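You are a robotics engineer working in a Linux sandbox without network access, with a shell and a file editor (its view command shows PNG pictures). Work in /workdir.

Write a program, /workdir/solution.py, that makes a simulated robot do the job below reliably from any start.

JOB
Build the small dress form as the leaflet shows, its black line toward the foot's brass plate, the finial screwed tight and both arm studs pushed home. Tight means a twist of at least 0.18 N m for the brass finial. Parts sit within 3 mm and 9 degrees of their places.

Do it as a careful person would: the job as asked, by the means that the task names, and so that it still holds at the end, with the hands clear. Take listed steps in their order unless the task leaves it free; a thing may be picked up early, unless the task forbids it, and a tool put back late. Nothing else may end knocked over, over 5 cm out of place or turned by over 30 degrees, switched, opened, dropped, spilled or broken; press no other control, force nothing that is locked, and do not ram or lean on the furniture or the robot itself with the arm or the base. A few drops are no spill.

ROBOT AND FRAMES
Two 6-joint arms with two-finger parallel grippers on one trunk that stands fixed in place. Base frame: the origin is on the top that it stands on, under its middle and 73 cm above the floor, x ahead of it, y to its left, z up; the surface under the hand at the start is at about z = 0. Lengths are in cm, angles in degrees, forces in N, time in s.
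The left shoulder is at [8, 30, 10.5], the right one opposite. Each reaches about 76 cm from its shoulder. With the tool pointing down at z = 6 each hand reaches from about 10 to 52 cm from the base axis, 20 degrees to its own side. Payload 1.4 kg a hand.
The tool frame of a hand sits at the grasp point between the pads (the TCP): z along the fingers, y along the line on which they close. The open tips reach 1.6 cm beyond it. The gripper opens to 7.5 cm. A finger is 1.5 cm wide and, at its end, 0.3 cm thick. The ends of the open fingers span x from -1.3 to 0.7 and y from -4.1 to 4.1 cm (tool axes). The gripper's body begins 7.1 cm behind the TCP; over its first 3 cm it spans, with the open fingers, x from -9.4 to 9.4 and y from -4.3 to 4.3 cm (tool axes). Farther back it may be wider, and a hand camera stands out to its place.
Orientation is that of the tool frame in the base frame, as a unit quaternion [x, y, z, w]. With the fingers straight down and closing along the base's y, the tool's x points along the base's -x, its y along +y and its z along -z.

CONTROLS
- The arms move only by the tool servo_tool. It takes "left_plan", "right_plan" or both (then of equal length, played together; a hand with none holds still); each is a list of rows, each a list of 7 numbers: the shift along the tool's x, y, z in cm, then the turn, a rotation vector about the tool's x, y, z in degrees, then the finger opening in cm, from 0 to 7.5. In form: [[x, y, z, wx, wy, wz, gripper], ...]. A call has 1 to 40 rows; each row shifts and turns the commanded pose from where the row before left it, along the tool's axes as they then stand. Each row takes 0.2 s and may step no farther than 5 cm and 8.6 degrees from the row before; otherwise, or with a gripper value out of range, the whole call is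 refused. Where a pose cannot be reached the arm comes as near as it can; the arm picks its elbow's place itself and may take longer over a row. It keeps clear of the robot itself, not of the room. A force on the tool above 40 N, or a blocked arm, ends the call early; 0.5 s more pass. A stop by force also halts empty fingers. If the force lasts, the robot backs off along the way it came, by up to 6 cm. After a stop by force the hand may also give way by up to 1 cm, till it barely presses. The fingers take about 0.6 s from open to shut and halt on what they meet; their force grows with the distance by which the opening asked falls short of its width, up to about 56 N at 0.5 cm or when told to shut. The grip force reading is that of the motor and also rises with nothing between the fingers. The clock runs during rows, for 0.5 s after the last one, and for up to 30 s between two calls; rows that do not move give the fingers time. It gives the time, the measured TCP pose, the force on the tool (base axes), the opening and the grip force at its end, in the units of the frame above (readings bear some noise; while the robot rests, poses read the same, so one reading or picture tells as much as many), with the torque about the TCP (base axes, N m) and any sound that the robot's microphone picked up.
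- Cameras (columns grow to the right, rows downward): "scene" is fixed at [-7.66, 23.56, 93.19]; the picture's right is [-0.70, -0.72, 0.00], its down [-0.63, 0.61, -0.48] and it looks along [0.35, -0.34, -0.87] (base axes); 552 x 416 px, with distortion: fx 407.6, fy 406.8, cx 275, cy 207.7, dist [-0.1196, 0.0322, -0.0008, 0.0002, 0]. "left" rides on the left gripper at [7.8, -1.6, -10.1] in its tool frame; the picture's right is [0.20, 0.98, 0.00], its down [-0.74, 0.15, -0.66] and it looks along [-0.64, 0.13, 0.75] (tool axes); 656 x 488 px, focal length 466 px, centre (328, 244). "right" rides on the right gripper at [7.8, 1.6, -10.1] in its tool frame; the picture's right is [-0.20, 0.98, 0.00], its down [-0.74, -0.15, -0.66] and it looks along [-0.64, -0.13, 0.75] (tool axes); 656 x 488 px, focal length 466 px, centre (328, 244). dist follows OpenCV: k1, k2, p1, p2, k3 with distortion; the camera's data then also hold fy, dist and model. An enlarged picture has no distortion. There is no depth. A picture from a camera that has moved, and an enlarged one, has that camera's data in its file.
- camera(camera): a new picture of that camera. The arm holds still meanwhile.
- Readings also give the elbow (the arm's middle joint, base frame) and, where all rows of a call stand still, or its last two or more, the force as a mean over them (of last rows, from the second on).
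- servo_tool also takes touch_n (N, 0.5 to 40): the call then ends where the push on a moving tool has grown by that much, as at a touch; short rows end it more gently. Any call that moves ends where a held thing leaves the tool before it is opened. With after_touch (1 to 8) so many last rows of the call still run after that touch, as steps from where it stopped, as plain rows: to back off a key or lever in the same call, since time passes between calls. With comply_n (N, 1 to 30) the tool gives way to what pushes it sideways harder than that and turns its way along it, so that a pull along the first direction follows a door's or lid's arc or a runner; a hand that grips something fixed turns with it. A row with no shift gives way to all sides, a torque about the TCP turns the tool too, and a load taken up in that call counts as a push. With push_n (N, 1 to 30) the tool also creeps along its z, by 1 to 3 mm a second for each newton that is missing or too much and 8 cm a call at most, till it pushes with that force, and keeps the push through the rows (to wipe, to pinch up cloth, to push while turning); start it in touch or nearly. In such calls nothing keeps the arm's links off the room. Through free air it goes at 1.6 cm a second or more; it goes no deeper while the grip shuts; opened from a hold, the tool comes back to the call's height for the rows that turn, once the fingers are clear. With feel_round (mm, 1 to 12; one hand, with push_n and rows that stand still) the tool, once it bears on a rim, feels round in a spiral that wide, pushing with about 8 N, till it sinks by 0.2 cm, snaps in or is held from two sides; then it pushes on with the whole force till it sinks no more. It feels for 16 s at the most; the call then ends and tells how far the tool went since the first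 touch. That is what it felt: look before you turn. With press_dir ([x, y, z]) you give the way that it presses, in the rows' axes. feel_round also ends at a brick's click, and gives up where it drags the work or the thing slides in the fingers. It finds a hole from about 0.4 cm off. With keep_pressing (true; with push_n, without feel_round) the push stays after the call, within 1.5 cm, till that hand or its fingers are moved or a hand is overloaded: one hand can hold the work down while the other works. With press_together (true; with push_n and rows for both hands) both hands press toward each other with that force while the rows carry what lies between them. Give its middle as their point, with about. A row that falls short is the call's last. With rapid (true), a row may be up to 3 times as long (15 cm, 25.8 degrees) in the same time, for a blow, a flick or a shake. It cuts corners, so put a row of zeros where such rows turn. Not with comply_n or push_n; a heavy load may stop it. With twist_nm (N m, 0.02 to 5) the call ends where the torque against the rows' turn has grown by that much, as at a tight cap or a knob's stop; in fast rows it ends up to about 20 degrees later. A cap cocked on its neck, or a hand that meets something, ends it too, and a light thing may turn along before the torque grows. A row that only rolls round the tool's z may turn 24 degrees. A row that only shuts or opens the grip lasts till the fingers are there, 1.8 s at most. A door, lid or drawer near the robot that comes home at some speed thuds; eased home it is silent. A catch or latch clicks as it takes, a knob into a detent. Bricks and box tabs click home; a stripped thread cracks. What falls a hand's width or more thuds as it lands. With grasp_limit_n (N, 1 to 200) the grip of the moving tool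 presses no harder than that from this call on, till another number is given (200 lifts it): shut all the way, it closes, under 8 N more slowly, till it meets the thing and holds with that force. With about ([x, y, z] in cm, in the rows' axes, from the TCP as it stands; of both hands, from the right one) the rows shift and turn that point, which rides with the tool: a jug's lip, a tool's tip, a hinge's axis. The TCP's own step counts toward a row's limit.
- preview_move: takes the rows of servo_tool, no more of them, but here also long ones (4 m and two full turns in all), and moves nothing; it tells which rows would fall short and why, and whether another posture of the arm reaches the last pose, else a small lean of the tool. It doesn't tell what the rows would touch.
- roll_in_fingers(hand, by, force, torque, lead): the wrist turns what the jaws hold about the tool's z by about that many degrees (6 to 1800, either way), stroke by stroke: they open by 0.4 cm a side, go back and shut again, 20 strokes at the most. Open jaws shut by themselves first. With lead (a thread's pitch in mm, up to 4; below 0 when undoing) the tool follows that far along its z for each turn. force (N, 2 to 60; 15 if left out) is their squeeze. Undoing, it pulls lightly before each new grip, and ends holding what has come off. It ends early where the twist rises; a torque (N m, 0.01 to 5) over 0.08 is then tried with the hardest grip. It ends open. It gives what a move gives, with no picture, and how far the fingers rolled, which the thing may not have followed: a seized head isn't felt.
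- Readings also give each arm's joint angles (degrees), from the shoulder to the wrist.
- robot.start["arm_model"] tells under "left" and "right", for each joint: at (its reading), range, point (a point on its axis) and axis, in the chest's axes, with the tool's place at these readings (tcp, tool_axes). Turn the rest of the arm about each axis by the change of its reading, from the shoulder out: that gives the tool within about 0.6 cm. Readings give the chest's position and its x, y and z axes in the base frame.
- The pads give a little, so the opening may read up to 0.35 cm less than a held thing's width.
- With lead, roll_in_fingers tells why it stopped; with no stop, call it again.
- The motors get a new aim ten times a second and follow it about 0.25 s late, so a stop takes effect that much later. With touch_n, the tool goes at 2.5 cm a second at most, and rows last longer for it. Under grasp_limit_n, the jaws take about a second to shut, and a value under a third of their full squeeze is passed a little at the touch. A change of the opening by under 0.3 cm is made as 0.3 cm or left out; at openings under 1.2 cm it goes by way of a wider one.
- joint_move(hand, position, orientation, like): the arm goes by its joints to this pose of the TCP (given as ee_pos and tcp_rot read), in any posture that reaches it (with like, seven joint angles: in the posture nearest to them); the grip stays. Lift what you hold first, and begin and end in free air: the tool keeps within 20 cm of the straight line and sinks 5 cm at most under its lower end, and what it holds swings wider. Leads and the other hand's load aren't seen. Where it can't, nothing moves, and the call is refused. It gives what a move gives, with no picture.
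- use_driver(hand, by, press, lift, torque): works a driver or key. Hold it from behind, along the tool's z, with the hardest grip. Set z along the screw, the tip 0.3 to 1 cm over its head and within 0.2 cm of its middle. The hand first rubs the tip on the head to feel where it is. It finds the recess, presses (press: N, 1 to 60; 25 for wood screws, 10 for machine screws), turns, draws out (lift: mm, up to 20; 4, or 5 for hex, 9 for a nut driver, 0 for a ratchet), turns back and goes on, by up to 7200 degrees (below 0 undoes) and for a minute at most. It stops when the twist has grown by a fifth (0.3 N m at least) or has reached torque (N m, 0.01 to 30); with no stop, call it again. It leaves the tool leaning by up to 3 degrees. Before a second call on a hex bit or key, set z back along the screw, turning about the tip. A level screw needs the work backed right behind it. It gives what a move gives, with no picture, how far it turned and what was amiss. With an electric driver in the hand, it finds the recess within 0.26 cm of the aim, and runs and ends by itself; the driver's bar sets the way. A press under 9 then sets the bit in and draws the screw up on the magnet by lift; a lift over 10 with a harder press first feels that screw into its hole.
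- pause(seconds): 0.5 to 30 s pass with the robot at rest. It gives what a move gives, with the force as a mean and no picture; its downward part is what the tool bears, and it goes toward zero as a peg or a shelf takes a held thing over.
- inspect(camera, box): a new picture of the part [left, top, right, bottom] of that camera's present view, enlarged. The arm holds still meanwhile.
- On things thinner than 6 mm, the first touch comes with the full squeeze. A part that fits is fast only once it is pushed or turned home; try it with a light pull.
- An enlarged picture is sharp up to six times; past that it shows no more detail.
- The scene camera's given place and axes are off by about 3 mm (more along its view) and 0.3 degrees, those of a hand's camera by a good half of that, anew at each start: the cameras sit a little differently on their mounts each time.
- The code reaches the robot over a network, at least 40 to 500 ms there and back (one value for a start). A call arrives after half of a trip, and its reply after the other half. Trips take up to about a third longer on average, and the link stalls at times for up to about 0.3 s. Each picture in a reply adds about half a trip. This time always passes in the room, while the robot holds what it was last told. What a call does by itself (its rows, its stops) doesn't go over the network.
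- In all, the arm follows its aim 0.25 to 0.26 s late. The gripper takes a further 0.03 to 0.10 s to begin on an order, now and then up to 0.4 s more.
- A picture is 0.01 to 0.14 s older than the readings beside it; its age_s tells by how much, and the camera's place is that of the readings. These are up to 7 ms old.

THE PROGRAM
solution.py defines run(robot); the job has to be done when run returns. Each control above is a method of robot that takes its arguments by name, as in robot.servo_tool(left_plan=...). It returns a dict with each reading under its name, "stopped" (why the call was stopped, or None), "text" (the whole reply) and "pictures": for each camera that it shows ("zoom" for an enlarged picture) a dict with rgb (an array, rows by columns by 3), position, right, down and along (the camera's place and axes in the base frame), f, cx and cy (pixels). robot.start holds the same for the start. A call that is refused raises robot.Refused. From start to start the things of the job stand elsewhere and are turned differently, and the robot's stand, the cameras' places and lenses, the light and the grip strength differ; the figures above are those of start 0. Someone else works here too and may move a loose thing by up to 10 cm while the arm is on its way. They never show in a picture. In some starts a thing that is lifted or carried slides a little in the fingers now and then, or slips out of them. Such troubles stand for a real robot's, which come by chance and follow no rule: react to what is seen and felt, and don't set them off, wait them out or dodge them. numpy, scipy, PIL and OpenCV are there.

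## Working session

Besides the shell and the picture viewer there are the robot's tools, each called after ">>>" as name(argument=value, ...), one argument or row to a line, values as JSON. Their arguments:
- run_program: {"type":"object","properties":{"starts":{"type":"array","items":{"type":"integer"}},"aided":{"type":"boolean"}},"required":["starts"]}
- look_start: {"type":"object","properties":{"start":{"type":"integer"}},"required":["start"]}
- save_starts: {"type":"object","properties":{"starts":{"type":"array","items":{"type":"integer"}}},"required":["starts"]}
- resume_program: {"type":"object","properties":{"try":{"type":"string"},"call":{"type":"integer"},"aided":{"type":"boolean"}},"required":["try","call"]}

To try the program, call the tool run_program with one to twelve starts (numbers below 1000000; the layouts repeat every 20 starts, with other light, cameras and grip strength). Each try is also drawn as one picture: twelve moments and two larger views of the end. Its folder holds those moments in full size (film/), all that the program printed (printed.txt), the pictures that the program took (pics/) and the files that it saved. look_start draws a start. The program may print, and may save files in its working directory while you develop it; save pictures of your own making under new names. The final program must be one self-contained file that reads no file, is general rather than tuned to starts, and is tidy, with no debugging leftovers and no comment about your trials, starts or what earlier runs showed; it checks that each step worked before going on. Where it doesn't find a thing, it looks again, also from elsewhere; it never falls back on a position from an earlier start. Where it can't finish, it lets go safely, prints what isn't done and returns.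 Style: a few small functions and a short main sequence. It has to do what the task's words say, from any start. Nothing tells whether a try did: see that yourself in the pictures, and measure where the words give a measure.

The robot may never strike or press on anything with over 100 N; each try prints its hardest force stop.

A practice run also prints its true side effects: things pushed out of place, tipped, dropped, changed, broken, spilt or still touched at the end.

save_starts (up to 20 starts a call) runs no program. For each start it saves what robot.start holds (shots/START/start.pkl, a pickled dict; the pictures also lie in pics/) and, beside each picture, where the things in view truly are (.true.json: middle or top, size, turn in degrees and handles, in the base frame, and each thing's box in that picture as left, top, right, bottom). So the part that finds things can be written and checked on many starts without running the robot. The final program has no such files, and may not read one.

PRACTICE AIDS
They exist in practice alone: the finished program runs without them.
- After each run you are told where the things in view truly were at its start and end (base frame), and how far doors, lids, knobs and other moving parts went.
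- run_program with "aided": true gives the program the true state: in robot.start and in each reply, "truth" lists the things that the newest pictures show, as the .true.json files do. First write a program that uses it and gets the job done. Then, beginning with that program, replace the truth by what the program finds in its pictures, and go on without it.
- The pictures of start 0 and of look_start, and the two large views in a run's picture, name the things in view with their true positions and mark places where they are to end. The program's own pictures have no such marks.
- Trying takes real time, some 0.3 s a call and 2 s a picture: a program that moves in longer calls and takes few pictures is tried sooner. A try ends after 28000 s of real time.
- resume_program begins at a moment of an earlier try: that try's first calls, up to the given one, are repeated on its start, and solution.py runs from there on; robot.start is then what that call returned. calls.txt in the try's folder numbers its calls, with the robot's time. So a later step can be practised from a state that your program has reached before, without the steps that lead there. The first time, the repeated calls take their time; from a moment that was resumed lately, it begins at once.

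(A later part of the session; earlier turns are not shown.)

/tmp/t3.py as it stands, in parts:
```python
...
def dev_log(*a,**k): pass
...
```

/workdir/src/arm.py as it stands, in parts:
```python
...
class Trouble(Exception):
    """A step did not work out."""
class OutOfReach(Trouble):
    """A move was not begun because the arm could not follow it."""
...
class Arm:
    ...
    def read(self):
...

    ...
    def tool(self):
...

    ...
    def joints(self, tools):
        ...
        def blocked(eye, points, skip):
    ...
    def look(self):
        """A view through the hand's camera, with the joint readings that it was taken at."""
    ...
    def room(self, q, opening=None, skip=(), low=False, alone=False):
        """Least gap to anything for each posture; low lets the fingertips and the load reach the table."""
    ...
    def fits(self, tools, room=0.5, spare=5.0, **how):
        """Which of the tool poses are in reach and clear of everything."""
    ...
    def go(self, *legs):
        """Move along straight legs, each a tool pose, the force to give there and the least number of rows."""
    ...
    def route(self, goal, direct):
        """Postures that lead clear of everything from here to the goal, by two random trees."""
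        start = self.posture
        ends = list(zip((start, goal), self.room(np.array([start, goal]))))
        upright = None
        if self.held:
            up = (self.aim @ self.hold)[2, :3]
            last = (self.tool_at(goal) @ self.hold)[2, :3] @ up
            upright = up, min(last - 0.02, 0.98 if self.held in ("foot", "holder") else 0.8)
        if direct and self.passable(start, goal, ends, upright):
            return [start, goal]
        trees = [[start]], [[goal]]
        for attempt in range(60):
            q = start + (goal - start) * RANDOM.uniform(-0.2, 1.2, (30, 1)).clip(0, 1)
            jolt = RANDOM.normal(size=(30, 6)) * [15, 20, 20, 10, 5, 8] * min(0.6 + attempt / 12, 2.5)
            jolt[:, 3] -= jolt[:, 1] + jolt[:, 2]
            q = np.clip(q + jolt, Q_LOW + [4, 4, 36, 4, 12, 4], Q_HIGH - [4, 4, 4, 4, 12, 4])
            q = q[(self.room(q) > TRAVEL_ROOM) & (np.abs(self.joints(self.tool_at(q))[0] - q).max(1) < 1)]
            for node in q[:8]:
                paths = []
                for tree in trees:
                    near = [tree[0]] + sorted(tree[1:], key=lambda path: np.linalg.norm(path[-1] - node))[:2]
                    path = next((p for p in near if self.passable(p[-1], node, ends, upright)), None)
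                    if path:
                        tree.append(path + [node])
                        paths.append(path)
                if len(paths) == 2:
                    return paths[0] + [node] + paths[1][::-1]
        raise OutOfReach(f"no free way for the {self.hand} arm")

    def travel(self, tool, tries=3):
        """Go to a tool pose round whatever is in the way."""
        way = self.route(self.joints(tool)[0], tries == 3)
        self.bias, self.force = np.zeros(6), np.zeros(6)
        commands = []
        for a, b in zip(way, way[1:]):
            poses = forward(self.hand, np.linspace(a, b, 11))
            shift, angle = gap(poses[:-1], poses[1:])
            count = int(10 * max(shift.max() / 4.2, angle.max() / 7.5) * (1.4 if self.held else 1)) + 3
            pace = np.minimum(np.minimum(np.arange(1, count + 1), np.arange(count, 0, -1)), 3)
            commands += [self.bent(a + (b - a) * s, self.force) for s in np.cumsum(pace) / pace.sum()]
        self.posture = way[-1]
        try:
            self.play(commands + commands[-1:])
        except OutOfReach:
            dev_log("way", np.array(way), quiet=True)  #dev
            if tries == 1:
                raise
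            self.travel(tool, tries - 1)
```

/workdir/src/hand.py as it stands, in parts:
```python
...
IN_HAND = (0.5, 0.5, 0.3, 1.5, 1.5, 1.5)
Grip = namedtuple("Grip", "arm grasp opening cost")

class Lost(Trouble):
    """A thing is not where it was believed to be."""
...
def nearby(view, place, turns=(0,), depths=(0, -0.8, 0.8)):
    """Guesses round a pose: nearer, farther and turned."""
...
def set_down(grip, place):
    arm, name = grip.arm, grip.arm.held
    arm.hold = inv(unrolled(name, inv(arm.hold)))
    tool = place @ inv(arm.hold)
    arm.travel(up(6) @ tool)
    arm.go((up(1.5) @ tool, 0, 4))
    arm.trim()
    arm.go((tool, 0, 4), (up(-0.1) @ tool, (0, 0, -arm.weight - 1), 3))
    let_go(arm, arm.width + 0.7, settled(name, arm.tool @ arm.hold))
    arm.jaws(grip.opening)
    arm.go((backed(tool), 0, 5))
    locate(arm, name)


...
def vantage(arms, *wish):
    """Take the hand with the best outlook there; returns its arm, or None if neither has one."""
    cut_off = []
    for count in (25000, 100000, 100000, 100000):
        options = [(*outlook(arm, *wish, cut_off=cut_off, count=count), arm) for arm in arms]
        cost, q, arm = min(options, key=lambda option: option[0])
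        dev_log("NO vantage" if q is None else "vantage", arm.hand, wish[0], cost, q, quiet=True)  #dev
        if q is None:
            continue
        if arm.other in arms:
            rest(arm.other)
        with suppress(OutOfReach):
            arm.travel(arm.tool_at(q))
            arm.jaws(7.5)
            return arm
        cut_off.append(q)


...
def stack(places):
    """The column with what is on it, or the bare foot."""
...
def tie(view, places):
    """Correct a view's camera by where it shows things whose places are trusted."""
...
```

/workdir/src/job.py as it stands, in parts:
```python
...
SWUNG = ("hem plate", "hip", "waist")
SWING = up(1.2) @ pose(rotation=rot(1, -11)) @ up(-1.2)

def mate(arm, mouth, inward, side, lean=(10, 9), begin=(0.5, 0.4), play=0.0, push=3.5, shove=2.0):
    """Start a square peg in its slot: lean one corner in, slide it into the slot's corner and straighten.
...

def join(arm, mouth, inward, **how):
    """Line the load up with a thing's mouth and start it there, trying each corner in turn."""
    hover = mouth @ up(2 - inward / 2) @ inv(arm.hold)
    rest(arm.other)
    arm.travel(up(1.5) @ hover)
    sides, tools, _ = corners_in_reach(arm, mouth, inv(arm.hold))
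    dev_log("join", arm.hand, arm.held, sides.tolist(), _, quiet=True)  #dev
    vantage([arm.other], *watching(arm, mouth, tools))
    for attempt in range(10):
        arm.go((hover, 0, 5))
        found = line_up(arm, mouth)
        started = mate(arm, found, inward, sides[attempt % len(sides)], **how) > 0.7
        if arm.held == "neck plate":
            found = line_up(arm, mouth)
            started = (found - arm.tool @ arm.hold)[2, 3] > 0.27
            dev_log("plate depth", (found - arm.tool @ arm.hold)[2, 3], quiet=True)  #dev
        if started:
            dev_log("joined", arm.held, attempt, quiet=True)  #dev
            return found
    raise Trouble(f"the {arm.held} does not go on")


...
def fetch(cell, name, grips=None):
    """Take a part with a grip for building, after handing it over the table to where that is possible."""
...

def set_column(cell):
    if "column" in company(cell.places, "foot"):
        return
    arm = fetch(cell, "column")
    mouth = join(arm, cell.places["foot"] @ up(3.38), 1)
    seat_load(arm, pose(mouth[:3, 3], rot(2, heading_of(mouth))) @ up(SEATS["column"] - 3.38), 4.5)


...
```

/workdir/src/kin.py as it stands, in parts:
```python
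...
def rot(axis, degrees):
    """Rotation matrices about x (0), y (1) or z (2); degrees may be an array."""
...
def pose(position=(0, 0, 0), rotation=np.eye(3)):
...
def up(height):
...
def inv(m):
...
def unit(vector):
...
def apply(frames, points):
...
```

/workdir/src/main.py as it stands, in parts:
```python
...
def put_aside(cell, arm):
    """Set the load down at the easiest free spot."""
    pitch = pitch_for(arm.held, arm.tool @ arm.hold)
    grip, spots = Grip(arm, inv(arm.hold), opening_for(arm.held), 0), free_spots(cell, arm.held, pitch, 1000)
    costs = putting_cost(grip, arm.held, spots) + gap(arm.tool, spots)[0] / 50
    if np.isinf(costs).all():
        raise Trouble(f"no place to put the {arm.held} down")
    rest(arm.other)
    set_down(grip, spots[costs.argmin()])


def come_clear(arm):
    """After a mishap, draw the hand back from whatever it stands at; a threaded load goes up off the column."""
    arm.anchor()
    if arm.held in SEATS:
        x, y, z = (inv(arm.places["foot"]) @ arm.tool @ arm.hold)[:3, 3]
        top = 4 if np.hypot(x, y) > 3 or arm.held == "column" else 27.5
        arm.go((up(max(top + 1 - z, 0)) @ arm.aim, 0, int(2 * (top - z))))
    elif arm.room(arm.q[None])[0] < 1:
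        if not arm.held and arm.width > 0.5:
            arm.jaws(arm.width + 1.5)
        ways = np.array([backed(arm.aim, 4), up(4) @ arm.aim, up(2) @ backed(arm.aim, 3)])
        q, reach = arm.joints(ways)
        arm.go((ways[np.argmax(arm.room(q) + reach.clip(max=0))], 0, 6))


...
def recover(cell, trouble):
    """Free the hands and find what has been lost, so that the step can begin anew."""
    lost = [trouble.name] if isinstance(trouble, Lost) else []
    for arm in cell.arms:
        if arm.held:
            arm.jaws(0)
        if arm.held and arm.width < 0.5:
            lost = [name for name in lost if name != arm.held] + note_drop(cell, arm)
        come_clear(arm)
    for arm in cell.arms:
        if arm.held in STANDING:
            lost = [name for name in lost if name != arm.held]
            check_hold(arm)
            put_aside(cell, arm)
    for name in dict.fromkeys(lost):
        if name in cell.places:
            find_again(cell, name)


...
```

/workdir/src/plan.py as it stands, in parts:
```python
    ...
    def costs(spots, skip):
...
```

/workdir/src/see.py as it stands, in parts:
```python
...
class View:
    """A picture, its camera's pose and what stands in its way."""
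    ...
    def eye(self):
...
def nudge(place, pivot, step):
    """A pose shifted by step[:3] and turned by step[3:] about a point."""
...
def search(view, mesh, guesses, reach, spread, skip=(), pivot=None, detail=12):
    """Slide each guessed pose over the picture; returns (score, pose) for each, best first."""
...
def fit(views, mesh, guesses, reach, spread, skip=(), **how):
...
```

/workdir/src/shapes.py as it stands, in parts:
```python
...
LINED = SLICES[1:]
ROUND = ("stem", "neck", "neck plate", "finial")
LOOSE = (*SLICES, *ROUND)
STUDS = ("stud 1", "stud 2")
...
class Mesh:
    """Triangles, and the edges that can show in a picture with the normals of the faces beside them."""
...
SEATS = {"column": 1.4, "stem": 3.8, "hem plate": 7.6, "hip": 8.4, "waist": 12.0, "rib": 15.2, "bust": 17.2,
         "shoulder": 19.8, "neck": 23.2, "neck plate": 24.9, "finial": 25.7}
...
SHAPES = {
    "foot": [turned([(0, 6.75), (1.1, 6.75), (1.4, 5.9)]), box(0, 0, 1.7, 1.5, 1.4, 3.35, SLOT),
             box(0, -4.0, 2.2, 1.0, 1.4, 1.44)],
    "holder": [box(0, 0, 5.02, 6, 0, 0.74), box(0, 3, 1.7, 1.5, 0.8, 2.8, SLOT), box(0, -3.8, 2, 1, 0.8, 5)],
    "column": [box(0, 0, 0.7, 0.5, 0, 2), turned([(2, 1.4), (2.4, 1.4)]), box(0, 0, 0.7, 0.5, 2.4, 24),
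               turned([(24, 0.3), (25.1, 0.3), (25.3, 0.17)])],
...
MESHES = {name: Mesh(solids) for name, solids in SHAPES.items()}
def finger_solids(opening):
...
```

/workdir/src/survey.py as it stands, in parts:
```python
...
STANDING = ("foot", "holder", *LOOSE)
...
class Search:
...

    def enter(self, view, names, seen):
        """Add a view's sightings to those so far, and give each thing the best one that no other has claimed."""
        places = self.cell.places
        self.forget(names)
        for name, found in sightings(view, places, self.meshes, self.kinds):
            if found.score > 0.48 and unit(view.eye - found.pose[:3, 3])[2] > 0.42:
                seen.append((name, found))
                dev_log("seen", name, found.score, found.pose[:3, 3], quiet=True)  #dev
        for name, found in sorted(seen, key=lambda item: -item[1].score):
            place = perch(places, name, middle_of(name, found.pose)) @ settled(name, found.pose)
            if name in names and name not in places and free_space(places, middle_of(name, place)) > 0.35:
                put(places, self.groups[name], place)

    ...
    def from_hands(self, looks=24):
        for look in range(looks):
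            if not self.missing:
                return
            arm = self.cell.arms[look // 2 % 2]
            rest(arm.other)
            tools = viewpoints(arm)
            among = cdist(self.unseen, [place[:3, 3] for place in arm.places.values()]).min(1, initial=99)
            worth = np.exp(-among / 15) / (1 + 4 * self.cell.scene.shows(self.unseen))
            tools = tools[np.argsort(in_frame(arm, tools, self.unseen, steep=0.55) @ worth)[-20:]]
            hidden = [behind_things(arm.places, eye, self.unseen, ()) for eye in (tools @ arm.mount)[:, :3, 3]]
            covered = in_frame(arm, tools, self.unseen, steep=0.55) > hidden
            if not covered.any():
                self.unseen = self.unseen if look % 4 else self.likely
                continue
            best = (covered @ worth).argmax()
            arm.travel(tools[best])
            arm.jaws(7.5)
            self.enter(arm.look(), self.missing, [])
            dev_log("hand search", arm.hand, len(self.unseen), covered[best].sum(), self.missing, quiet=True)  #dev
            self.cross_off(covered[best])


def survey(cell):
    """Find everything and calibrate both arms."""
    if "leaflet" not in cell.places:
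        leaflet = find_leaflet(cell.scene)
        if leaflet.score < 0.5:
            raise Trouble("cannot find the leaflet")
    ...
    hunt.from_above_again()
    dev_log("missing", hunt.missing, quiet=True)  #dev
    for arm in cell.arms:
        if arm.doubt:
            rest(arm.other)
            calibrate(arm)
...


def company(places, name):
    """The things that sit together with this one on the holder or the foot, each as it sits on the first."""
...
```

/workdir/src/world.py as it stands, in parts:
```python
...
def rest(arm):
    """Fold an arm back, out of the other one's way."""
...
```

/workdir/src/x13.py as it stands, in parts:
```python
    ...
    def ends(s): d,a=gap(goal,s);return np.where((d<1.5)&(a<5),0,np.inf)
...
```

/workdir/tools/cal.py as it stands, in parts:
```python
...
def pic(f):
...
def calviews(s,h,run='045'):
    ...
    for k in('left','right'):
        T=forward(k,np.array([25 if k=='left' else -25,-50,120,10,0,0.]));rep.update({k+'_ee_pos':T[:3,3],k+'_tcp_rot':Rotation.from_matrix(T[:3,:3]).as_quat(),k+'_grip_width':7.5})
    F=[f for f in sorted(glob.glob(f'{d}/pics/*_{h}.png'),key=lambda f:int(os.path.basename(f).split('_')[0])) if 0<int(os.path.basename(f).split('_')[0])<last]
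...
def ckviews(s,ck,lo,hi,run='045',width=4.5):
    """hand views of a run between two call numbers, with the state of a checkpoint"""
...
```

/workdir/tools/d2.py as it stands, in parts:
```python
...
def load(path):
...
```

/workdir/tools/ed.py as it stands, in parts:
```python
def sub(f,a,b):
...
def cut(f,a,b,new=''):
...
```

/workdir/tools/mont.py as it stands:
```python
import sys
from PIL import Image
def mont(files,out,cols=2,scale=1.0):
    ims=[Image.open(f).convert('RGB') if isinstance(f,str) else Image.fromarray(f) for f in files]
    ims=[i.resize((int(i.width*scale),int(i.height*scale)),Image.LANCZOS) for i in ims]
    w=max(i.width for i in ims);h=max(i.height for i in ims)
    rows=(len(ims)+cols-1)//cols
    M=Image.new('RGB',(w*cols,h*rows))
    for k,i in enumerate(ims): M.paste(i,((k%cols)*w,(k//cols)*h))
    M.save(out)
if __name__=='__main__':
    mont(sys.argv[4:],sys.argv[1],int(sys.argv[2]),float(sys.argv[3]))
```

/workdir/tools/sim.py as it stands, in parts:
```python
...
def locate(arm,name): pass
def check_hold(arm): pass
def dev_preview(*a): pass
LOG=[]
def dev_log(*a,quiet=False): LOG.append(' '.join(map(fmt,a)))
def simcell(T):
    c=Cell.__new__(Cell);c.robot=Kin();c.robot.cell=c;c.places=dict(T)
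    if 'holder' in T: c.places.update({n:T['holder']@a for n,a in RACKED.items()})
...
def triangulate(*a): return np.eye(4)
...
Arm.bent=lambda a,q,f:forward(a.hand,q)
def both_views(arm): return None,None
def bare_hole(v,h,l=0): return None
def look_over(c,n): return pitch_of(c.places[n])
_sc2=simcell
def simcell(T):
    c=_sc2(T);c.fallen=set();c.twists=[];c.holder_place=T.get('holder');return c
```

View /tmp/m.png

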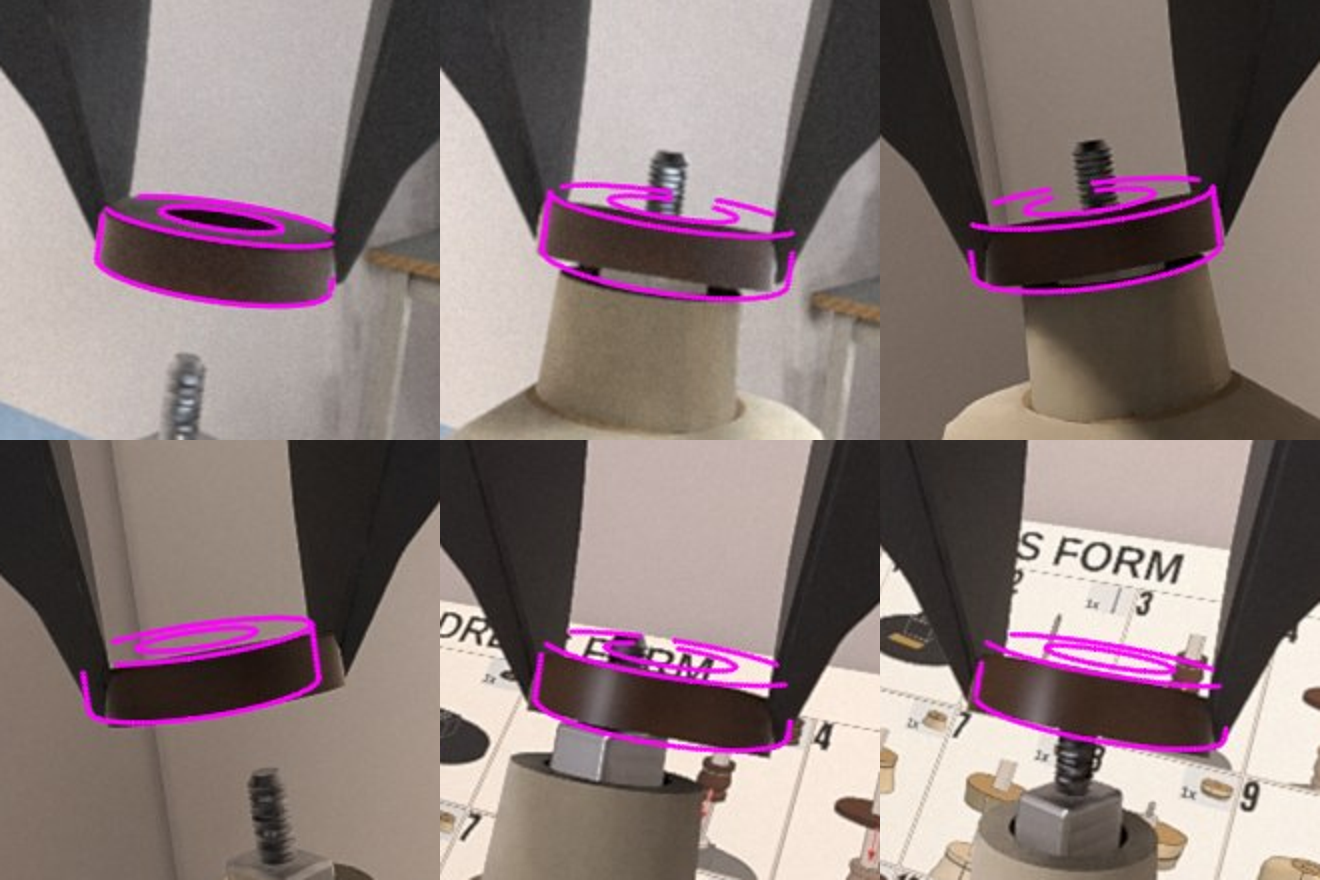

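```bash
cd /workdir; cat > /tmp/t6.py <<'E'
exec(open('/workdir/tools/cal.py').read())
SW=np.arange(-30,31,6)
def test(s,name,cnt,run='047'):
    ck='took_'+name.replace(' ','_');p=f'runs/{run}_start{s}/ck_{ck}.pkl'
    if not os.path.exists(p): return
    st=pickle.load(open(p,'rb'));h='left' if st['arms'][0]['held'] else 'right';k=0
    for n,c,a,v in ckviews(s,ck,LO.get((s,name)),10**6,run,st['reply'][h+'_grip_width']):
        if a.hand!=h: continue
        a.held=name;load,pads=a.tool@a.hold,apply(a.tool,[0,0,1.2])[0];t=time.time()
        sc=np.array([fit([v],MESHES[name],[nudge(load,pads,np.r_[0,0,0,by*a.tool[:3,1]])],.8,IN_HAND,(name,)).score for by in SW])
        print(s,name,n,(sc*100).astype(int),SW[sc.argmax()],'gain %.2f'%(sc.max()-sc[5]),'%.1fs'%(time.time()-t));k+=1
        if k>=cnt: break
LO={(63,'stud 1'):1758,(52,'neck plate'):1280,(56,'neck plate'):1085}
test(63,'stud 1',8);test(52,'neck plate',2);test(56,'neck plate',3);test(53,'stud 1',2);test(59,'stud 2',2);test(57,'stud 1',2);test(68,'stud 1',2)
for s in (53,57):
  for n in list(SEATS): test(s,n,1)
test(58,'column',4)
E
timeout 500 python3 -u /tmp/t6.py
```

```text
63 stud 1 1777 [17 20 17 18 17 17 18 22 21 16 14] 12 gain 0.06 0.4s
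63 stud 1 1784 [17 17 61 60 59 57 52 56 52 55 57] -18 gain 0.05 0.4s
63 stud 1 1807 [72 84 78 79 84 88 89 90 86 82 86] 12 gain 0.02 0.4s
63 stud 1 1816 [46 47 83 85 86 86 84 84 76 71 73] -6 gain 0.00 0.4s
63 stud 1 1824 [59 42 75 77 79 75 78 76 75 73 76] -6 gain 0.05 0.4s
63 stud 1 1830 [75 75 73 70 68 44 50 46 48 49 49] -30 gain 0.32 0.5s
63 stud 1 1838 [76 77 74 72 51 48 41 43 50 51 50] -24 gain 0.29 0.5s
63 stud 1 1840 [75 77 75 72 68 50 51 50 52 52 51] -24 gain 0.27 0.5s
52 neck plate 1303 [17 15 14 15 22 22 22 30 24 22 18] 12 gain 0.08 0.5s
52 neck plate 1309 [15 13 15 22 24 22 24 32 30 25 22] 12 gain 0.10 0.4s
56 neck plate 1092 [16 16 17 15 15 18 26 23 31 23 20] 18 gain 0.14 0.4s
56 neck plate 1098 [24 23 28 17 20 26 69 34 26 21 23] 6 gain 0.43 0.4s
56 neck plate 1119 [25 27 34 28 57 77 61 56 55 50 33] 0 gain 0.00 0.5s
53 stud 1 1688 [28 29 25 17 17 16 18 22 25 29 22] 24 gain 0.13 0.6s
53 stud 1 1695 [39 36 36 40 49 52 63 67 70 76 70] 24 gain 0.24 0.7s
59 stud 2 2122 [54 45 51 51 79 74 70 67 63 59 64] -6 gain 0.05 0.4s
59 stud 2 2151 [16 17 18 18 17 17 17 18 28 30 25] 24 gain 0.13 0.4s
57 stud 1 1702 [25 18 16 15 16 14 10 14 15 13 14] -30 gain 0.11 0.4s
57 stud 1 1709 [19 22 29 36 70 71 72 70 68 68 67] 6 gain 0.01 0.7s
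68 stud 1 1574 [23 30 31 35 37 37 34 33 32 30 30] -6 gain 0.00 0.4s
68 stud 1 1582 [30 30 35 38 39 39 36 35 31 32 37] -6 gain 0.01 0.7s
53 column 207 [31 36 37 43 54 58 50 38 39 36 31] 0 gain 0.00 0.5s
53 stem 297 [21 20 22 19 21 23 26 24 25 20 23] 6 gain 0.03 0.5s
53 hem plate 408 [19 17 22 22 21 23 27 33 28 21 22] 12 gain 0.10 0.5s
53 hip 522 [22 17 19 20 23 19 27 26 22 21 21] 6 gain 0.08 0.6s
53 waist 592 [18 23 21 22 25 27 38 39 25 22 23] 12 gain 0.11 0.5s
53 rib 663 [16 17 17 15 17 30 36 42 19 16 24] 12 gain 0.12 0.5s
53 bust 790 [22 22 14 17 15 19 29 24 19 23 16] 6 gain 0.10 0.5s
53 shoulder 879 [35 33 27 25 29 28 24 25 23 24 24] -30 gain 0.07 0.8s
53 neck 957 [20 29 25 25 35 30 55 39 40 38 36] 6 gain 0.25 0.3s
53 neck plate 1016 [17 17 14 20 28 37 42 38 26 25 19] 6 gain 0.05 0.4s
53 finial 1058 [24 24 35 29 35 41 42 53 44 34 40] 12 gain 0.12 0.7s
57 column 229 [33 36 38 39 56 62 55 47 48 37 28] 0 gain 0.00 0.6s
57 stem 264 [15 16 17 14 19 18 15 34 21 22 22] 12 gain 0.16 0.6s
57 hem plate 373 [12 17 11 13 17 16 19 13 15 19 20] 30 gain 0.05 0.5s
57 hip 489 [30 24 25 25 19 23 21 20 22 26 22] -30 gain 0.08 0.5s
57 waist 598 [18 18 18 17 35 24 22 19 17 21 19] -6 gain 0.11 0.5s
57 rib 712 [17 19 20 25 22 27 41 30 34 27 15] 6 gain 0.14 0.5s
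57 bust 814 [21 14 20 13 26 31 36 37 15 17 20] 12 gain 0.07 0.5s
57 shoulder 913 [18 13 13 18 18 15 18 17 19 20 18] 24 gain 0.05 0.9s
57 neck 964 [20 19 19 23 27 29 27 40 40 30 31] 18 gain 0.11 0.4s
57 neck plate 1021 [15 15 14 17 17 21 15 26 22 21 22] 12 gain 0.05 0.4s
57 finial 1067 [18 24 28 32 36 35  0 51 19 25 23] 12 gain 0.16 0.6s
58 column 207 [38 41 46 58 65 69 61 53 50 43 36] 0 gain 0.00 0.6s
58 column 217 [35 42 45 57 62 67 58 51 47 31 36] 0 gain 0.00 0.7s
58 column 236 [32 36 38 44 52 70 61 51 43 42 18] 0 gain 0.00 0.6s
58 column 255 [31 32 35 34 38 47 51 65 58 45 39] 12 gain 0.18 0.5s
```

```bash
cd /workdir; cat >> tools/cal.py <<'E'
def heldviews(s,name,run='047'):
    """own-camera views from the moment a part was taken"""
    ck='took_'+name.replace(' ','_');p=f'/workdir/runs/{run}_start{s}/ck_{ck}.pkl'
    if not os.path.exists(p): return
    st=pickle.load(open(p,'rb'));h='left' if st['arms'][0]['held'] else 'right';on=False
    for n,c,a,v in ckviews(s,ck,None,10**6,run,st['reply'][h+'_grip_width']):
        if a.hand!=h: continue
        on=on or np.linalg.norm(a.read[:3,3]-st['reply'][h+'_ee_pos'])<.3
        if on: a.held=name;yield n,c,a,v
E
cat > /tmp/t6.py <<'E'
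exec(open('/workdir/tools/cal.py').read())
from itertools import islice
SW=np.arange(-30,31,6)
def test(s,name,lo,hi,run='047'):
    for n,c,a,v in islice(heldviews(s,name,run),lo,hi):
        load,pads=a.tool@a.hold,apply(a.tool,[0,0,1.2])[0]
        sc=np.array([fit([v],MESHES[name],[nudge(load,pads,np.r_[0,0,0,by*a.tool[:3,1]])],.8,IN_HAND,(name,)).score for by in SW])
        print(s,name,n,(sc*100).astype(int),SW[sc.argmax()],'%.2f'%(sc.max()-sc[5]))
test(63,'stud 1',1,9)
for s in (53,57,68): test(s,'stud 1',1,3);test(s,'neck plate',1,3)
for s in (53,57):
  for n in list(SEATS): test(s,n,1,2)
test(58,'column',1,5)
E
timeout 500 python3 -u /tmp/t6.py
```

```text
63 stud 1 1816 [46 47 83 85 86 86 84 84 76 71 73] -6 0.00
63 stud 1 1824 [59 42 75 77 79 75 78 76 75 73 76] -6 0.05
63 stud 1 1830 [75 75 73 70 68 44 50 46 48 49 49] -30 0.32
63 stud 1 1838 [76 77 74 72 51 48 41 43 50 51 50] -24 0.29
63 stud 1 1840 [75 77 75 72 68 50 51 50 52 52 51] -24 0.27
63 stud 1 1848 [75 74 71 72 47 49 51 50 52 54 54] -30 0.26
63 stud 1 1850 [75 75 73 72 54 49 52 47 50 52 51] -24 0.25
63 stud 1 1856 [82 79 80 78 75 72 76 72 70 64 68] -30 0.10
53 stud 1 1729 [53 57 69 89 90 90 88 84 80 79 77] -6 0.00
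53 stud 1 1739 [64 56 60 57 79 79 78 69 78 80 76] 24 0.01
53 neck plate 1042 [21 31 30 29 84 84 58 51 47 31 36] 0 0.00
53 neck plate 1058 [23 22 25 34 44 74 72 56 46 34 30] 0 0.00
57 stud 1 1741 [53 56 64 88 89 90 87 82 79 77 75] 0 0.00
57 stud 1 1749 [51 59 65 77 79 82 68 71 72 67 75] 0 0.00
57 neck plate 1051 [24 28 32 38 83 88 59 51 49 32 33] 0 0.00
57 neck plate 1067 [19 25 26 35 47 76 77 60 42 37 30] 6 0.01
68 stud 1 1633 [40 53 62 79 83 83 81 65 74 78 76] -6 0.01
68 stud 1 1641 [50 55 58 78 81 80 79 65 62 71 69] -6 0.01
68 neck plate 963 [24 26 31 35 83 84 57 64 47 32 37] 0 0.00
68 neck plate 982 [22 22 33 41 52 75 56 61 49 35 31] 0 0.00
53 column 217 [34 35 37 40 52 57 48 34 43 35 29] 0 0.00
53 stem 325 [28 27 29 50 52 61 57 40 35 30 29] 0 0.00
53 hem plate 433 [16 16 27 32 42 72 42 47 29 29 35] 0 0.00
53 hip 553 [30 29 27 22 33 72 61 44 41 23 25] 0 0.00
53 waist 624 [21 24 32 31 41 73 64 51 40 22 19] 0 0.00
53 rib 694 [22 19 26 27 52 75 55 45 37 30 24] 0 0.00
53 bust 820 [24 27 35 35 46 72 47 45 38 22 22] 0 0.00
53 shoulder 922 [24 24 26 31 52 71 66 43 25 24 23] 0 0.00
53 neck 981 [29 31 27 32 63 72 69 62 57 39 27] 0 0.00
53 neck plate 1042 [21 31 30 29 84 84 58 51 47 31 36] 0 0.00
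53 finial 1101 [24 31 37 40 62 67 60 51 41 33 41] 0 0.00
57 column 239 [30 29 31 37 51 61 51 45 41 30 22] 0 0.00
57 stem 297 [23 26 27 47 62 62 55 38 30 24 28] -6 0.00
57 hem plate 401 [22 23 27 33 42 75 54 32 31 24 29] 0 0.00
57 hip 516 [30 29 27 33 46 74 63 49 32 24 27] 0 0.00
57 waist 628 [21 29 29 34 44 82 70 54 45 24 18] 0 0.00
57 rib 738 [26 14 24 23 58 78 49 42 28 24 24] 0 0.00
57 bust 838 [26 26 35 38 36 67 50 48 34 23 24] 0 0.00
57 shoulder 938 [20 28 21 30 56 77 66 44 25 28 22] 0 0.00
57 neck 994 [23 23 25 26 64 72 71 59 52 38 21] 0 0.00
57 neck plate 1051 [24 28 32 38 83 88 59 51 49 32 33] 0 0.00
57 finial 1116 [29 26 32 36 58 66 60 45 38 37 39] 0 0.00
58 column 217 [35 42 45 57 62 67 58 51 47 31 36] 0 0.00
58 column 236 [32 36 38 44 52 70 61 51 43 42 18] 0 0.00
58 column 255 [31 32 35 34 38 47 51 65 58 45 39] 12 0.18
58 column 278 [37 21 29 32 33 43 35 43 57 69 63] 24 0.27
```

```bash
cd /workdir; cp -r src /tmp/src047; cat tools/ed.py; cat > /tmp/e1.py <<'E'
exec(open('tools/ed.py').read())
# arm: refuse bad goals
sub('arm','''        ends = list(zip((start, goal), self.room(np.array([start, goal]))))
''','''        ends = list(zip((start, goal), self.room(np.array([start, goal]))))
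        if ends[1][1] < -1.1 - self.doubt:
            dev_log("goal blocked", self.hand, ends[1][1], goal)  #dev
            raise OutOfReach(f"something is in the {self.hand} arm's way")
''')
sub('arm','''        way = self.route(self.joints(tool)[0], tries == 3)
''','''        goal, reach = self.joints(tool)
        if reach < -1:
            raise OutOfReach(f"the {self.hand} arm does not reach there")
        way = self.route(goal, tries == 3)
''')
# hand: swing
sub('hand','''Grip = namedtuple(''','''SWINGS = np.arange(-30, 31, 6)
Grip = namedtuple(''')
sub('hand','''def check_hold(arm):
    """Measure how the load sits in the fingers."""
    if arm.width < 0.5:
        raise Lost(arm.held)
    view = arm.look()
''','''def swing(by):
    """A turn about the line between the pads."""
    return up(1.2) @ pose(rotation=rot(1, by)) @ up(-1.2)


def note_swing(arm, *views):
    """A load can swing between the pads; believe so if that fits the views clearly better."""
    if arm.width < 0.5:
        raise Lost(arm.held)
    holds = swing(SWINGS) @ arm.hold
    scores = [sum(fit([view], MESHES[arm.held], [arm.tool @ hold], reach, IN_HAND, (arm.held,)).score
                  for view, reach in zip(views, (1, 1.8))) for hold in holds]
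    best = np.argmax(scores - 0.1 * (SWINGS != 0) - np.abs(SWINGS) / 400)
    if SWINGS[best]: dev_log("swung", arm.held, SWINGS[best], np.array(scores), quiet=True)  #dev
    if max(scores) > 0.45 * len(views):
        arm.hold = holds[best]


def check_hold(arm):
    """Measure how the load sits in the fingers."""
    view = arm.look()
    note_swing(arm, view)
''')
sub('hand','''    tool = place @ inv(arm.hold)
    arm.travel(up(6) @ tool)
''','''    tool = place @ inv(arm.hold)
    rest(arm.other)
    arm.travel(up(6) @ tool)
''')
cut('hand','def both_views(arm):',None,'''def both_views(arm):
    """Views through both hands' cameras, tied together by the load, whose hold is measured anew."""
    own, other = arm.look(), arm.other.look()
    if arm.held == "column":
        with suppress(Lost):
            tie(other, stack(arm.places))
    note_swing(arm, own, other)
    load = arm.tool @ arm.hold
    load = triangulate([own], {arm.held: load}, load[:3, 3]) @ load
    arm.hold = inv(arm.tool) @ load
    with suppress(Lost):
        tie(other, {arm.held: load})
        return own, other
    return own,


def line_up(arm, mouth, *earlier):
    """Where a mouth on the form really is."""
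    return triangulate(both_views(arm) + earlier, stack(arm.places), mouth[:3, 3], 0.32) @ mouth
''')
# job
sub('job','''SWING = up(1.2) @ pose(rotation=rot(1, -11)) @ up(-1.2)''','''SWING = swing(-11)''')
sub('job','''def join(arm, mouth, inward, **how):''','''def join(arm, mouth, inward, *earlier, **how):''')
sub('job','''        found = line_up(arm, mouth)
        started = mate(arm, found, inward, sides[attempt % len(sides)], **how) > 0.7
        if arm.held == "neck plate":
            found = line_up(arm, mouth)
            started = (found - arm.tool @ arm.hold)[2, 3] > 0.27
            dev_log("plate depth", (found - arm.tool @ arm.hold)[2, 3], quiet=True)  #dev
''','''        found = line_up(arm, mouth, *earlier)
        started = mate(arm, found, inward, sides[attempt % len(sides)], **how) > 0.7
        if arm.held == "neck plate" or arm.held == "column" and started:
            found = line_up(arm, mouth, *earlier)
            x, y, depth = (found - arm.tool @ arm.hold)[:3, 3]
            started = depth > 0.27 and np.hypot(x, y) < 1.2
            dev_log("seen in", arm.held, x, y, depth, quiet=True)  #dev
''')
sub('job','''def set_column(cell):
    if "column" in company(cell.places, "foot"):
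        return
    arm = fetch(cell, "column")
    mouth = join(arm, cell.places["foot"] @ up(3.38), 1)
''','''def look_ahead(arm, mouth):
    """Yields a view of a mouth from a little way back, as it is out of the picture from right above."""
    tool = mouth @ inv(arm.hold)
    across = tool[:3, 1]
    tools = np.array([nudge(tool, mouth[:3, 3], np.r_[np.cross([0, 0, back], across), 13 * across]) for back in (8, 10, 6)])
    rest(arm.other)
    for tool in tools[arm.fits(tools)][:1]:
        arm.travel(tool)
        yield arm.look()


def set_column(cell):
    if "column" in company(cell.places, "foot"):
        return
    arm, mouth = fetch(cell, "column"), cell.places["foot"] @ up(3.38)
    mouth = join(arm, mouth, 1, *look_ahead(arm, mouth))
''')
# survey
sub('survey','''    def enter(self, view, names, seen):''','''    def enter(self, view, names, seen, steep=0.0):''')
sub('survey','''[2] > 0.42:''','''[2] > steep:''')
sub('survey','''self.enter(arm.look(), self.missing, [])''','''self.enter(arm.look(), self.missing, [], steep=0.42)''')
sub('survey','''    dev_log("missing", hunt.missing, quiet=True)  #dev
''','''    dev_log("missing", hunt.missing, quiet=True)  #dev
    if len(hunt.missing) == len(STANDING):
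        raise Trouble("cannot find any of the parts")
''')
# main
sub('main','''        arm.go((ways[np.argmax(arm.room(q) + reach.clip(max=0))], 0, 6))
''','''        with suppress(OutOfReach):
            arm.go((ways[np.argmax(arm.room(q) + reach.clip(max=0))], 0, 6))
''')
sub('main','''        if arm.held in STANDING:
''','''        if arm.held and arm.held != "column":
''')
sub('main','''    rest(arm.other)
    set_down(grip, spots[costs.argmin()])''','''    set_down(grip, spots[costs.argmin()])''')
E
python3 /tmp/e1.py; n=$(grep -n "does not slide down" runs/047_start52/log.txt | head -1 | cut -d: -f1); sed -n "$((n-75)),$((n))p" runs/047_start52/log.txt | grep -v -E "blob|^seen|settle" | cut -c1-120
```

```text
def sub(f,a,b):
    f='/workdir/src/'+f+'.py';s=open(f).read();assert a in s,(f,a);open(f,'w').write(s.replace(a,b))
def cut(f,a,b,new=''):
    f='/workdir/src/'+f+'.py';s=open(f).read();i=s.index(a);j=s.index(b,i+1) if b else len(s);open(f,'w').write(s[:i]+new+s[j:])
  mate [ 1.44 -1.23  2.09] [-10.3  -10.89  -0.44]
  mate [ 1.53 -1.15  2.11] [-10.08 -11.32  -0.71]
  mate [ 1.55 -0.83  1.89] [-3.63 -7.19 -0.99]
  tri 79 bust 0.79 0.94 [-0.   -0.    0.02 -0.79  0.29 -0.15]
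  tri 80 bust 0.50 1.00 [-0.13  1.61  1.02  1.05  0.95 -0.15]
  tri 81 column 0.70 0.15 [ 0.14  0.15 -0.04 -0.29  1.21 -0.21]
  tri 82 column 0.36 0.27 [ 0.22 -0.1  -1.   -0.17  1.71  0.85]
  mate [ 0.48 -0.55  2.2 ] [  6.6  -11.78   0.56]
  mate [1.38 0.53 2.08] [  5.98 -11.11  -1.07]
  mate [1.43 0.78 2.01] [  6.21 -11.07  -1.43]
  mate [0.79 0.15 1.96] [-1.91 -6.77 -0.12]
  tri 83 bust 0.82 0.93 [-0.   -0.03  0.02 -1.71  0.37 -0.21]
  tri 84 bust 0.31 1.00 [ 0.26  0.89 -0.93  0.69  0.51  0.14]
  tri 85 column 0.73 0.13 [-0.21 -0.01 -0.01 -0.09 -0.49 -0.92]
  tri 86 column 0.39 0.27 [-0.27  0.17 -0.34 -0.07  1.    0.37]
  mate [ 1.06 -0.13  1.68] [-10.62   2.83  -0.41]
  mate [-0.98 -1.55  0.64] [-10.08   4.98  -0.56]
  mate [-0.97 -1.51  0.61] [-10.04   4.36  -0.82]
  mate [ 0.2  -0.68  0.43] [-2.3  -3.33 -1.24]
  tri 87 bust 0.80 0.93 [-0.01 -0.    0.01 -0.15  0.32 -0.02]
  tri 88 bust 0.53 0.87 [-0.27 -0.12  1.07  0.7   0.93  0.01]
  tri 89 column 0.68 0.14 [ 0.19  0.87  0.05 -1.04  0.78  0.24]
  tri 90 column 0.40 0.26 [ 0.59  0.46 -1.41 -0.14  2.09 -0.09]
  mate [ 0.12 -0.14  2.48] [-11.05 -11.51  -0.21]
  mate [ 1.45 -1.46  2.44] [-11.03 -11.    -0.72]
  mate [ 1.66 -1.52  2.49] [-11.09 -11.66  -1.13]
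  mate [ 0.43 -0.57  1.92] [-3.14 -5.62 -1.09]
  tri 91 bust 0.79 0.93 [ 0.01 -0.1   0.03 -3.57  0.62 -0.21]
  tri 92 bust 0.27 1.00 [ 0.25 -0.35 -1.48 -0.19  0.21 -0.33]
  tri 93 column 0.75 0.15 [ 0.4   0.08 -0.16  0.2   1.06 -0.14]
  tri 94 column 0.38 0.27 [ 0.28 -0.17 -0.68 -0.21  1.81 -0.09]
  mate [ 0.42 -0.36  1.81] [  6.76 -11.15   0.76]
  mate [1.54 0.47 1.6 ] [  5.98 -10.61  -1.07]
  mate [1.58 0.98 1.57] [  6.47 -10.52  -1.21]
  mate [ 1.36 -0.24  1.5 ] [-2.92 -6.44 -0.6 ]
  tri 95 bust 0.66 0.93 [-0.08 -0.1   0.24 -1.34  0.48 -0.18]
  tri 96 bust 0.31 0.97 [ 0.79 -0.3  -1.72  0.78 -1.07  0.34]
  tri 97 column 0.76 0.15 [ 0.54 -0.15 -0.08 -0.1   1.31 -0.02]
  tri 98 column 0.43 0.28 [ 0.56  0.   -0.93 -0.01  2.35  0.26]
  mate [-0.05  0.28  0.22] [-9.04  6.77 -0.24]
  mate [-0.93 -0.68  0.16] [-7.51  5.32 -0.66]
  mate [-1.   -0.6   0.11] [-7.51  4.91 -0.4 ]
  mate [-0.22 -0.04 -2.05] [ 0.45  0.86 -0.69]
joined bust 5
  lower [ 0.68 -0.45  6.07] [ 2.24  1.51 -0.1 ]
  lower [0.11 0.07 1.76] [ 0.59  0.22 -0.24]
  lower [0.23 0.16 0.96] [-0.23 -1.86  0.03]
  lower [0.24 0.13 0.95] [-0.27 -1.97 -0.08]
  lower [0.44 0.03 0.94] [-0.5  -2.89 -0.66]
  lower [0.54 0.09 0.93] [-0.7  -2.8  -0.83]
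  lower [0.58 0.06 0.93] [-0.77 -2.8  -0.68]
  lower [0.62 0.03 0.91] [-0.58 -2.97 -0.69]
  lower [0.61 0.05 0.9 ] [-0.81 -3.17 -0.54]
  lower [0.6  0.04 0.9 ] [-0.94 -3.06 -0.85]
  lower [0.64 0.1  0.93] [-0.98 -2.81 -0.6 ]
  lower [0.66 0.08 0.93] [-0.87 -2.91 -0.64]
TROUBLE 2 968 1352.70 the bust does not slide down to its seat < thread seat_load lower
```

```bash
cd /workdir/runs/047_start52; grep -B3 -A2 "tri 76 " log.txt | cut -c1-120; python3 ../../tools/mont.py /tmp/m.png 3 0.7 f076.jpg f080.jpg f084.jpg f088.jpg f092.jpg f094.jpg
```

```text
join right bust [[-1, 1], [-1, -1], [1, 1]] 44.72
vantage left foot 6.40 [-100.25  -65.69  125.83   56.79  -39.37   71.  ]
  tri 75 bust 0.81 0.94 [-0.06 -0.05 -0.07 -0.14  0.32 -0.07]
  tri 76 bust 0.54 0.87 [-0.12  0.56  1.31  1.23  1.01 -0.02]
  tri 77 column 0.65 0.15 [ 0.33  0.7   0.05 -0.62  0.9  -0.26]
  tri 78 column 0.39 0.30 [ 0.38  0.79 -0.26 -0.02  1.8   0.69]
```

View /tmp/m.png

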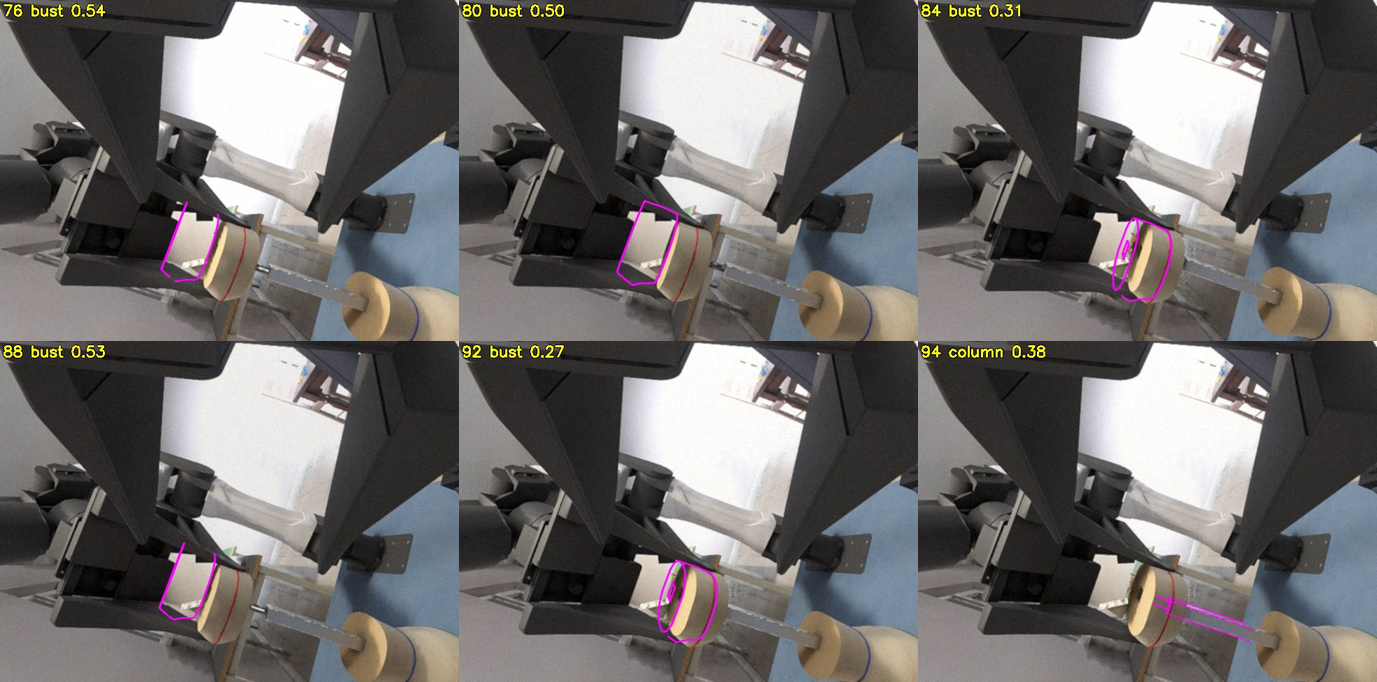

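```bash
cd /workdir; grep -n -A16 "^def finger_solids\|^def joined\|^class Mesh" src/shapes.py | head -90; cat >> tools/cal.py <<'E'
def pairs(s,name,run='047'):
    """(cell, worker, own view, observer view) for each line-up after a part was taken"""
    last=None
    for n,c,a,v in heldviews(s,name,run):
        o=a.other;f=f'/workdir/runs/{run}_start{s}/pics/{n+1:03}_{o.hand}.png'
        if os.path.exists(f):
            p=pic(f);T=View(p).camera@inv(o.given_mount);h=o.hand
            o.reply=a.reply=dict(a.reply,**{h+'_ee_pos':T[:3,3],h+'_tcp_rot':Rotation.from_matrix(T[:3,:3]).as_quat(),h+'_grip_width':7.5})
            own=a.look();c.robot.camera=lambda camera:dict(pictures={h:p});yield c,a,own,o.look()
E
```

```text
47:class Mesh:
48-    """Triangles, and the edges that can show in a picture with the normals of the faces beside them."""
49-
50-    def __init__(self, solids):
51-        self.count = min(200 + 200 * len(solids), 1500)
52-        triangles, edges = [], []
53-        for a in solids:
54-            b, d = np.roll(a, -1, 1), np.roll(a, -1, 0)
55-            c = np.roll(b, -1, 0)
56-            normal = np.cross(c - a, d - b)
57-            normal /= np.linalg.norm(normal, axis=-1, keepdims=True) + 1e-12
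58-            triangles += [np.stack(corners, 2).reshape(-1, 3, 3) for corners in ((a, b, c), (a, c, d))]
59-            edges += [np.stack([a, end, normal, np.roll(normal, 1, k)], 2).reshape(-1, 4, 3)
60-                      for k, end in enumerate((b, d))]
61-        self.triangles, self.edges = np.concatenate(triangles), np.concatenate(edges)
62-        self.sharp = (self.edges[:, 2] * self.edges[:, 3]).sum(1) < 0.8
63-
--
124:def finger_solids(opening):
125-    levels = ((-7.1, 0.67, -7.3, 2.65), (-4.78, 0.73, -5.17, 2.11), (-1.35, 0.74, -2.72, 0.67),
126-              (0.27, 0.67, -1.59, 0.43), (1.49, 0.63, -0.45, 0.25))
127-    rings = [np.repeat([(front, thick, z), (back, min(thick, 0.3), z), (back, 0, z), (front, 0, z)], 12, 0)
128-             for z, front, back, thick in levels]
129-    finger = solid(rings)[:, 6::12] + [0, opening / 2, 0]
130-    return [finger, finger[:, ::-1] * [1, -1, 1]]
131-
132-
133:def joined(places):
134-    """One mesh for several things; slices that are stacked make one solid, as their seams do not show."""
135-    solids = [apply(place, part) for name, place in places.items() for part in SHAPES[name][name in LINED:]]
136-    body = [apply(places[name], SHAPES[name][0]) for name in LINED if name in places]
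137-    if body:
138-        solids.append(np.vstack([*(rings[:-3] for rings in body[:-1]), body[-1][:-1], body[0][-1:]]))
139-    return Mesh(solids)
140-
141-
142-def near_sight_lines(eye, points, middles, radii):
143-    """For each ball and point, whether the ball meets the line from the eye to the point."""
144-    length = np.linalg.norm(points - eye, axis=1)
145-    along = (middles - eye) @ (points - eye).T / length
146-    spare = np.square(radii) - ((middles - eye)**2).sum(1)
147-    return (along - along.clip(0, length))**2 - along**2 < spare[:, None]
148-
149-
```

```bash
cd /workdir; cat > /tmp/t7.py <<'E'
exec(open('/workdir/tools/cal.py').read())
from itertools import islice
def dev_fit(*a): pass
def coarse(a,view):
    solids=[apply(a.tool,f[1:]) for f in finger_solids(a.width)]+[apply(a.tool@a.hold,p) for p in SHAPES[a.held]]
    load=(a.tool@a.hold)[:3,3];v=copy(view);v.blocked=lambda eye,points,skip:cdist(points,[load])[:,0]>8
    r=search(v,Mesh(solids),[np.eye(4)],3.2,(1,1,1,0,0,0),detail=6)
    return r[0][0],r[0][1][:3,3]
for s in map(int,sys.argv[1:]):
  for name in [*SEATS,*STUDS]:
    for c,a,own,o in islice(pairs(s,name),1):
        load=a.tool@a.hold
        try: load=triangulate([own],{name:load},load[:3,3])@load
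        except Lost: continue
        a.hold=inv(a.tool)@load;p=load[:3,3];ray=unit(p-o.eye);R=[]
        v=copy(o);v.blocked=lambda eye,points,skip:o.blocked(eye,points,skip)|(cdist(points,[p])[:,0]>8)
        sc,sh=coarse(a,o)
        for g,reach in((np.zeros(3),1.6),(np.zeros(3),3),(sh,.8)):
            w=copy(v);w.camera=pose(-g)@v.camera
            f=fit([w],MESHES[name],nearby(w,load,depths=(0,-.7,.7)),reach,IN_HAND,(name,));d=f.pose[:3,3]-p+g;R.append((f.score,d-ray*(d@ray)))
        flag=max(np.linalg.norm(R[0][1]-r[1]) for r in R)>.25
        if flag or R[0][0]<.48: print(s,name,'coarse %.2f'%sc,*['%.2f %s'%r for r in R])
        else: print('.',end='')
E
(timeout 550 python3 -u /tmp/t7.py 52 53 54 55 56 > /tmp/o1 2>&1 &  timeout 550 python3 -u /tmp/t7.py 57 58 59 63 68 > /tmp/o2 2>&1; wait); cat /tmp/o1 /tmp/o2
```

```text
....52 waist coarse 0.33 0.20 [-0.26  0.21 -2.31] 0.49 [ 0.48  1.21 -2.56] 0.58 [ 0.51  1.25 -2.57]
..52 shoulder coarse 0.30 0.45 [-0.38  0.55 -1.44] 0.45 [-0.34  0.55 -1.44] 0.56 [-0.25  0.61 -1.62]
...............53 finial coarse 0.31 0.46 [-0.34 -0.16 -0.59] 0.46 [-0.34 -0.16 -0.59] 0.53 [-0.34 -0.15 -0.6 ]
............54 finial coarse 0.30 0.54 [-0.11  0.29  0.37] 0.54 [-0.11  0.29  0.37] 0.34 [-0.03 -1.75 -2.35]
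.........55 neck coarse 0.29 0.46 [-0.59 -0.15 -0.97] 0.46 [-0.59 -0.15 -0.97] 0.69 [-0.57 -0.19 -1.  ]
............56 finial coarse 0.35 0.45 [-0.    0.23 -0.3 ] 0.45 [-0.    0.23 -0.3 ] 0.53 [-0.01  0.23 -0.3 ]
...........57 finial coarse 0.29 0.47 [-0.42 -0.38 -0.47] 0.47 [-0.42 -0.38 -0.47] 0.60 [-0.42 -0.35 -0.48]
.58 column coarse 0.31 0.42 [-0.15 -0.96 -1.41] 0.42 [-0.15 -0.96 -1.41] 0.55 [-0.11 -1.01 -1.41]
...........59 finial coarse 0.26 0.69 [-0.36  0.16  0.22] 0.69 [-0.36  0.16  0.22] 0.35 [ 0.22 -1.57 -2.37]
..........................
```

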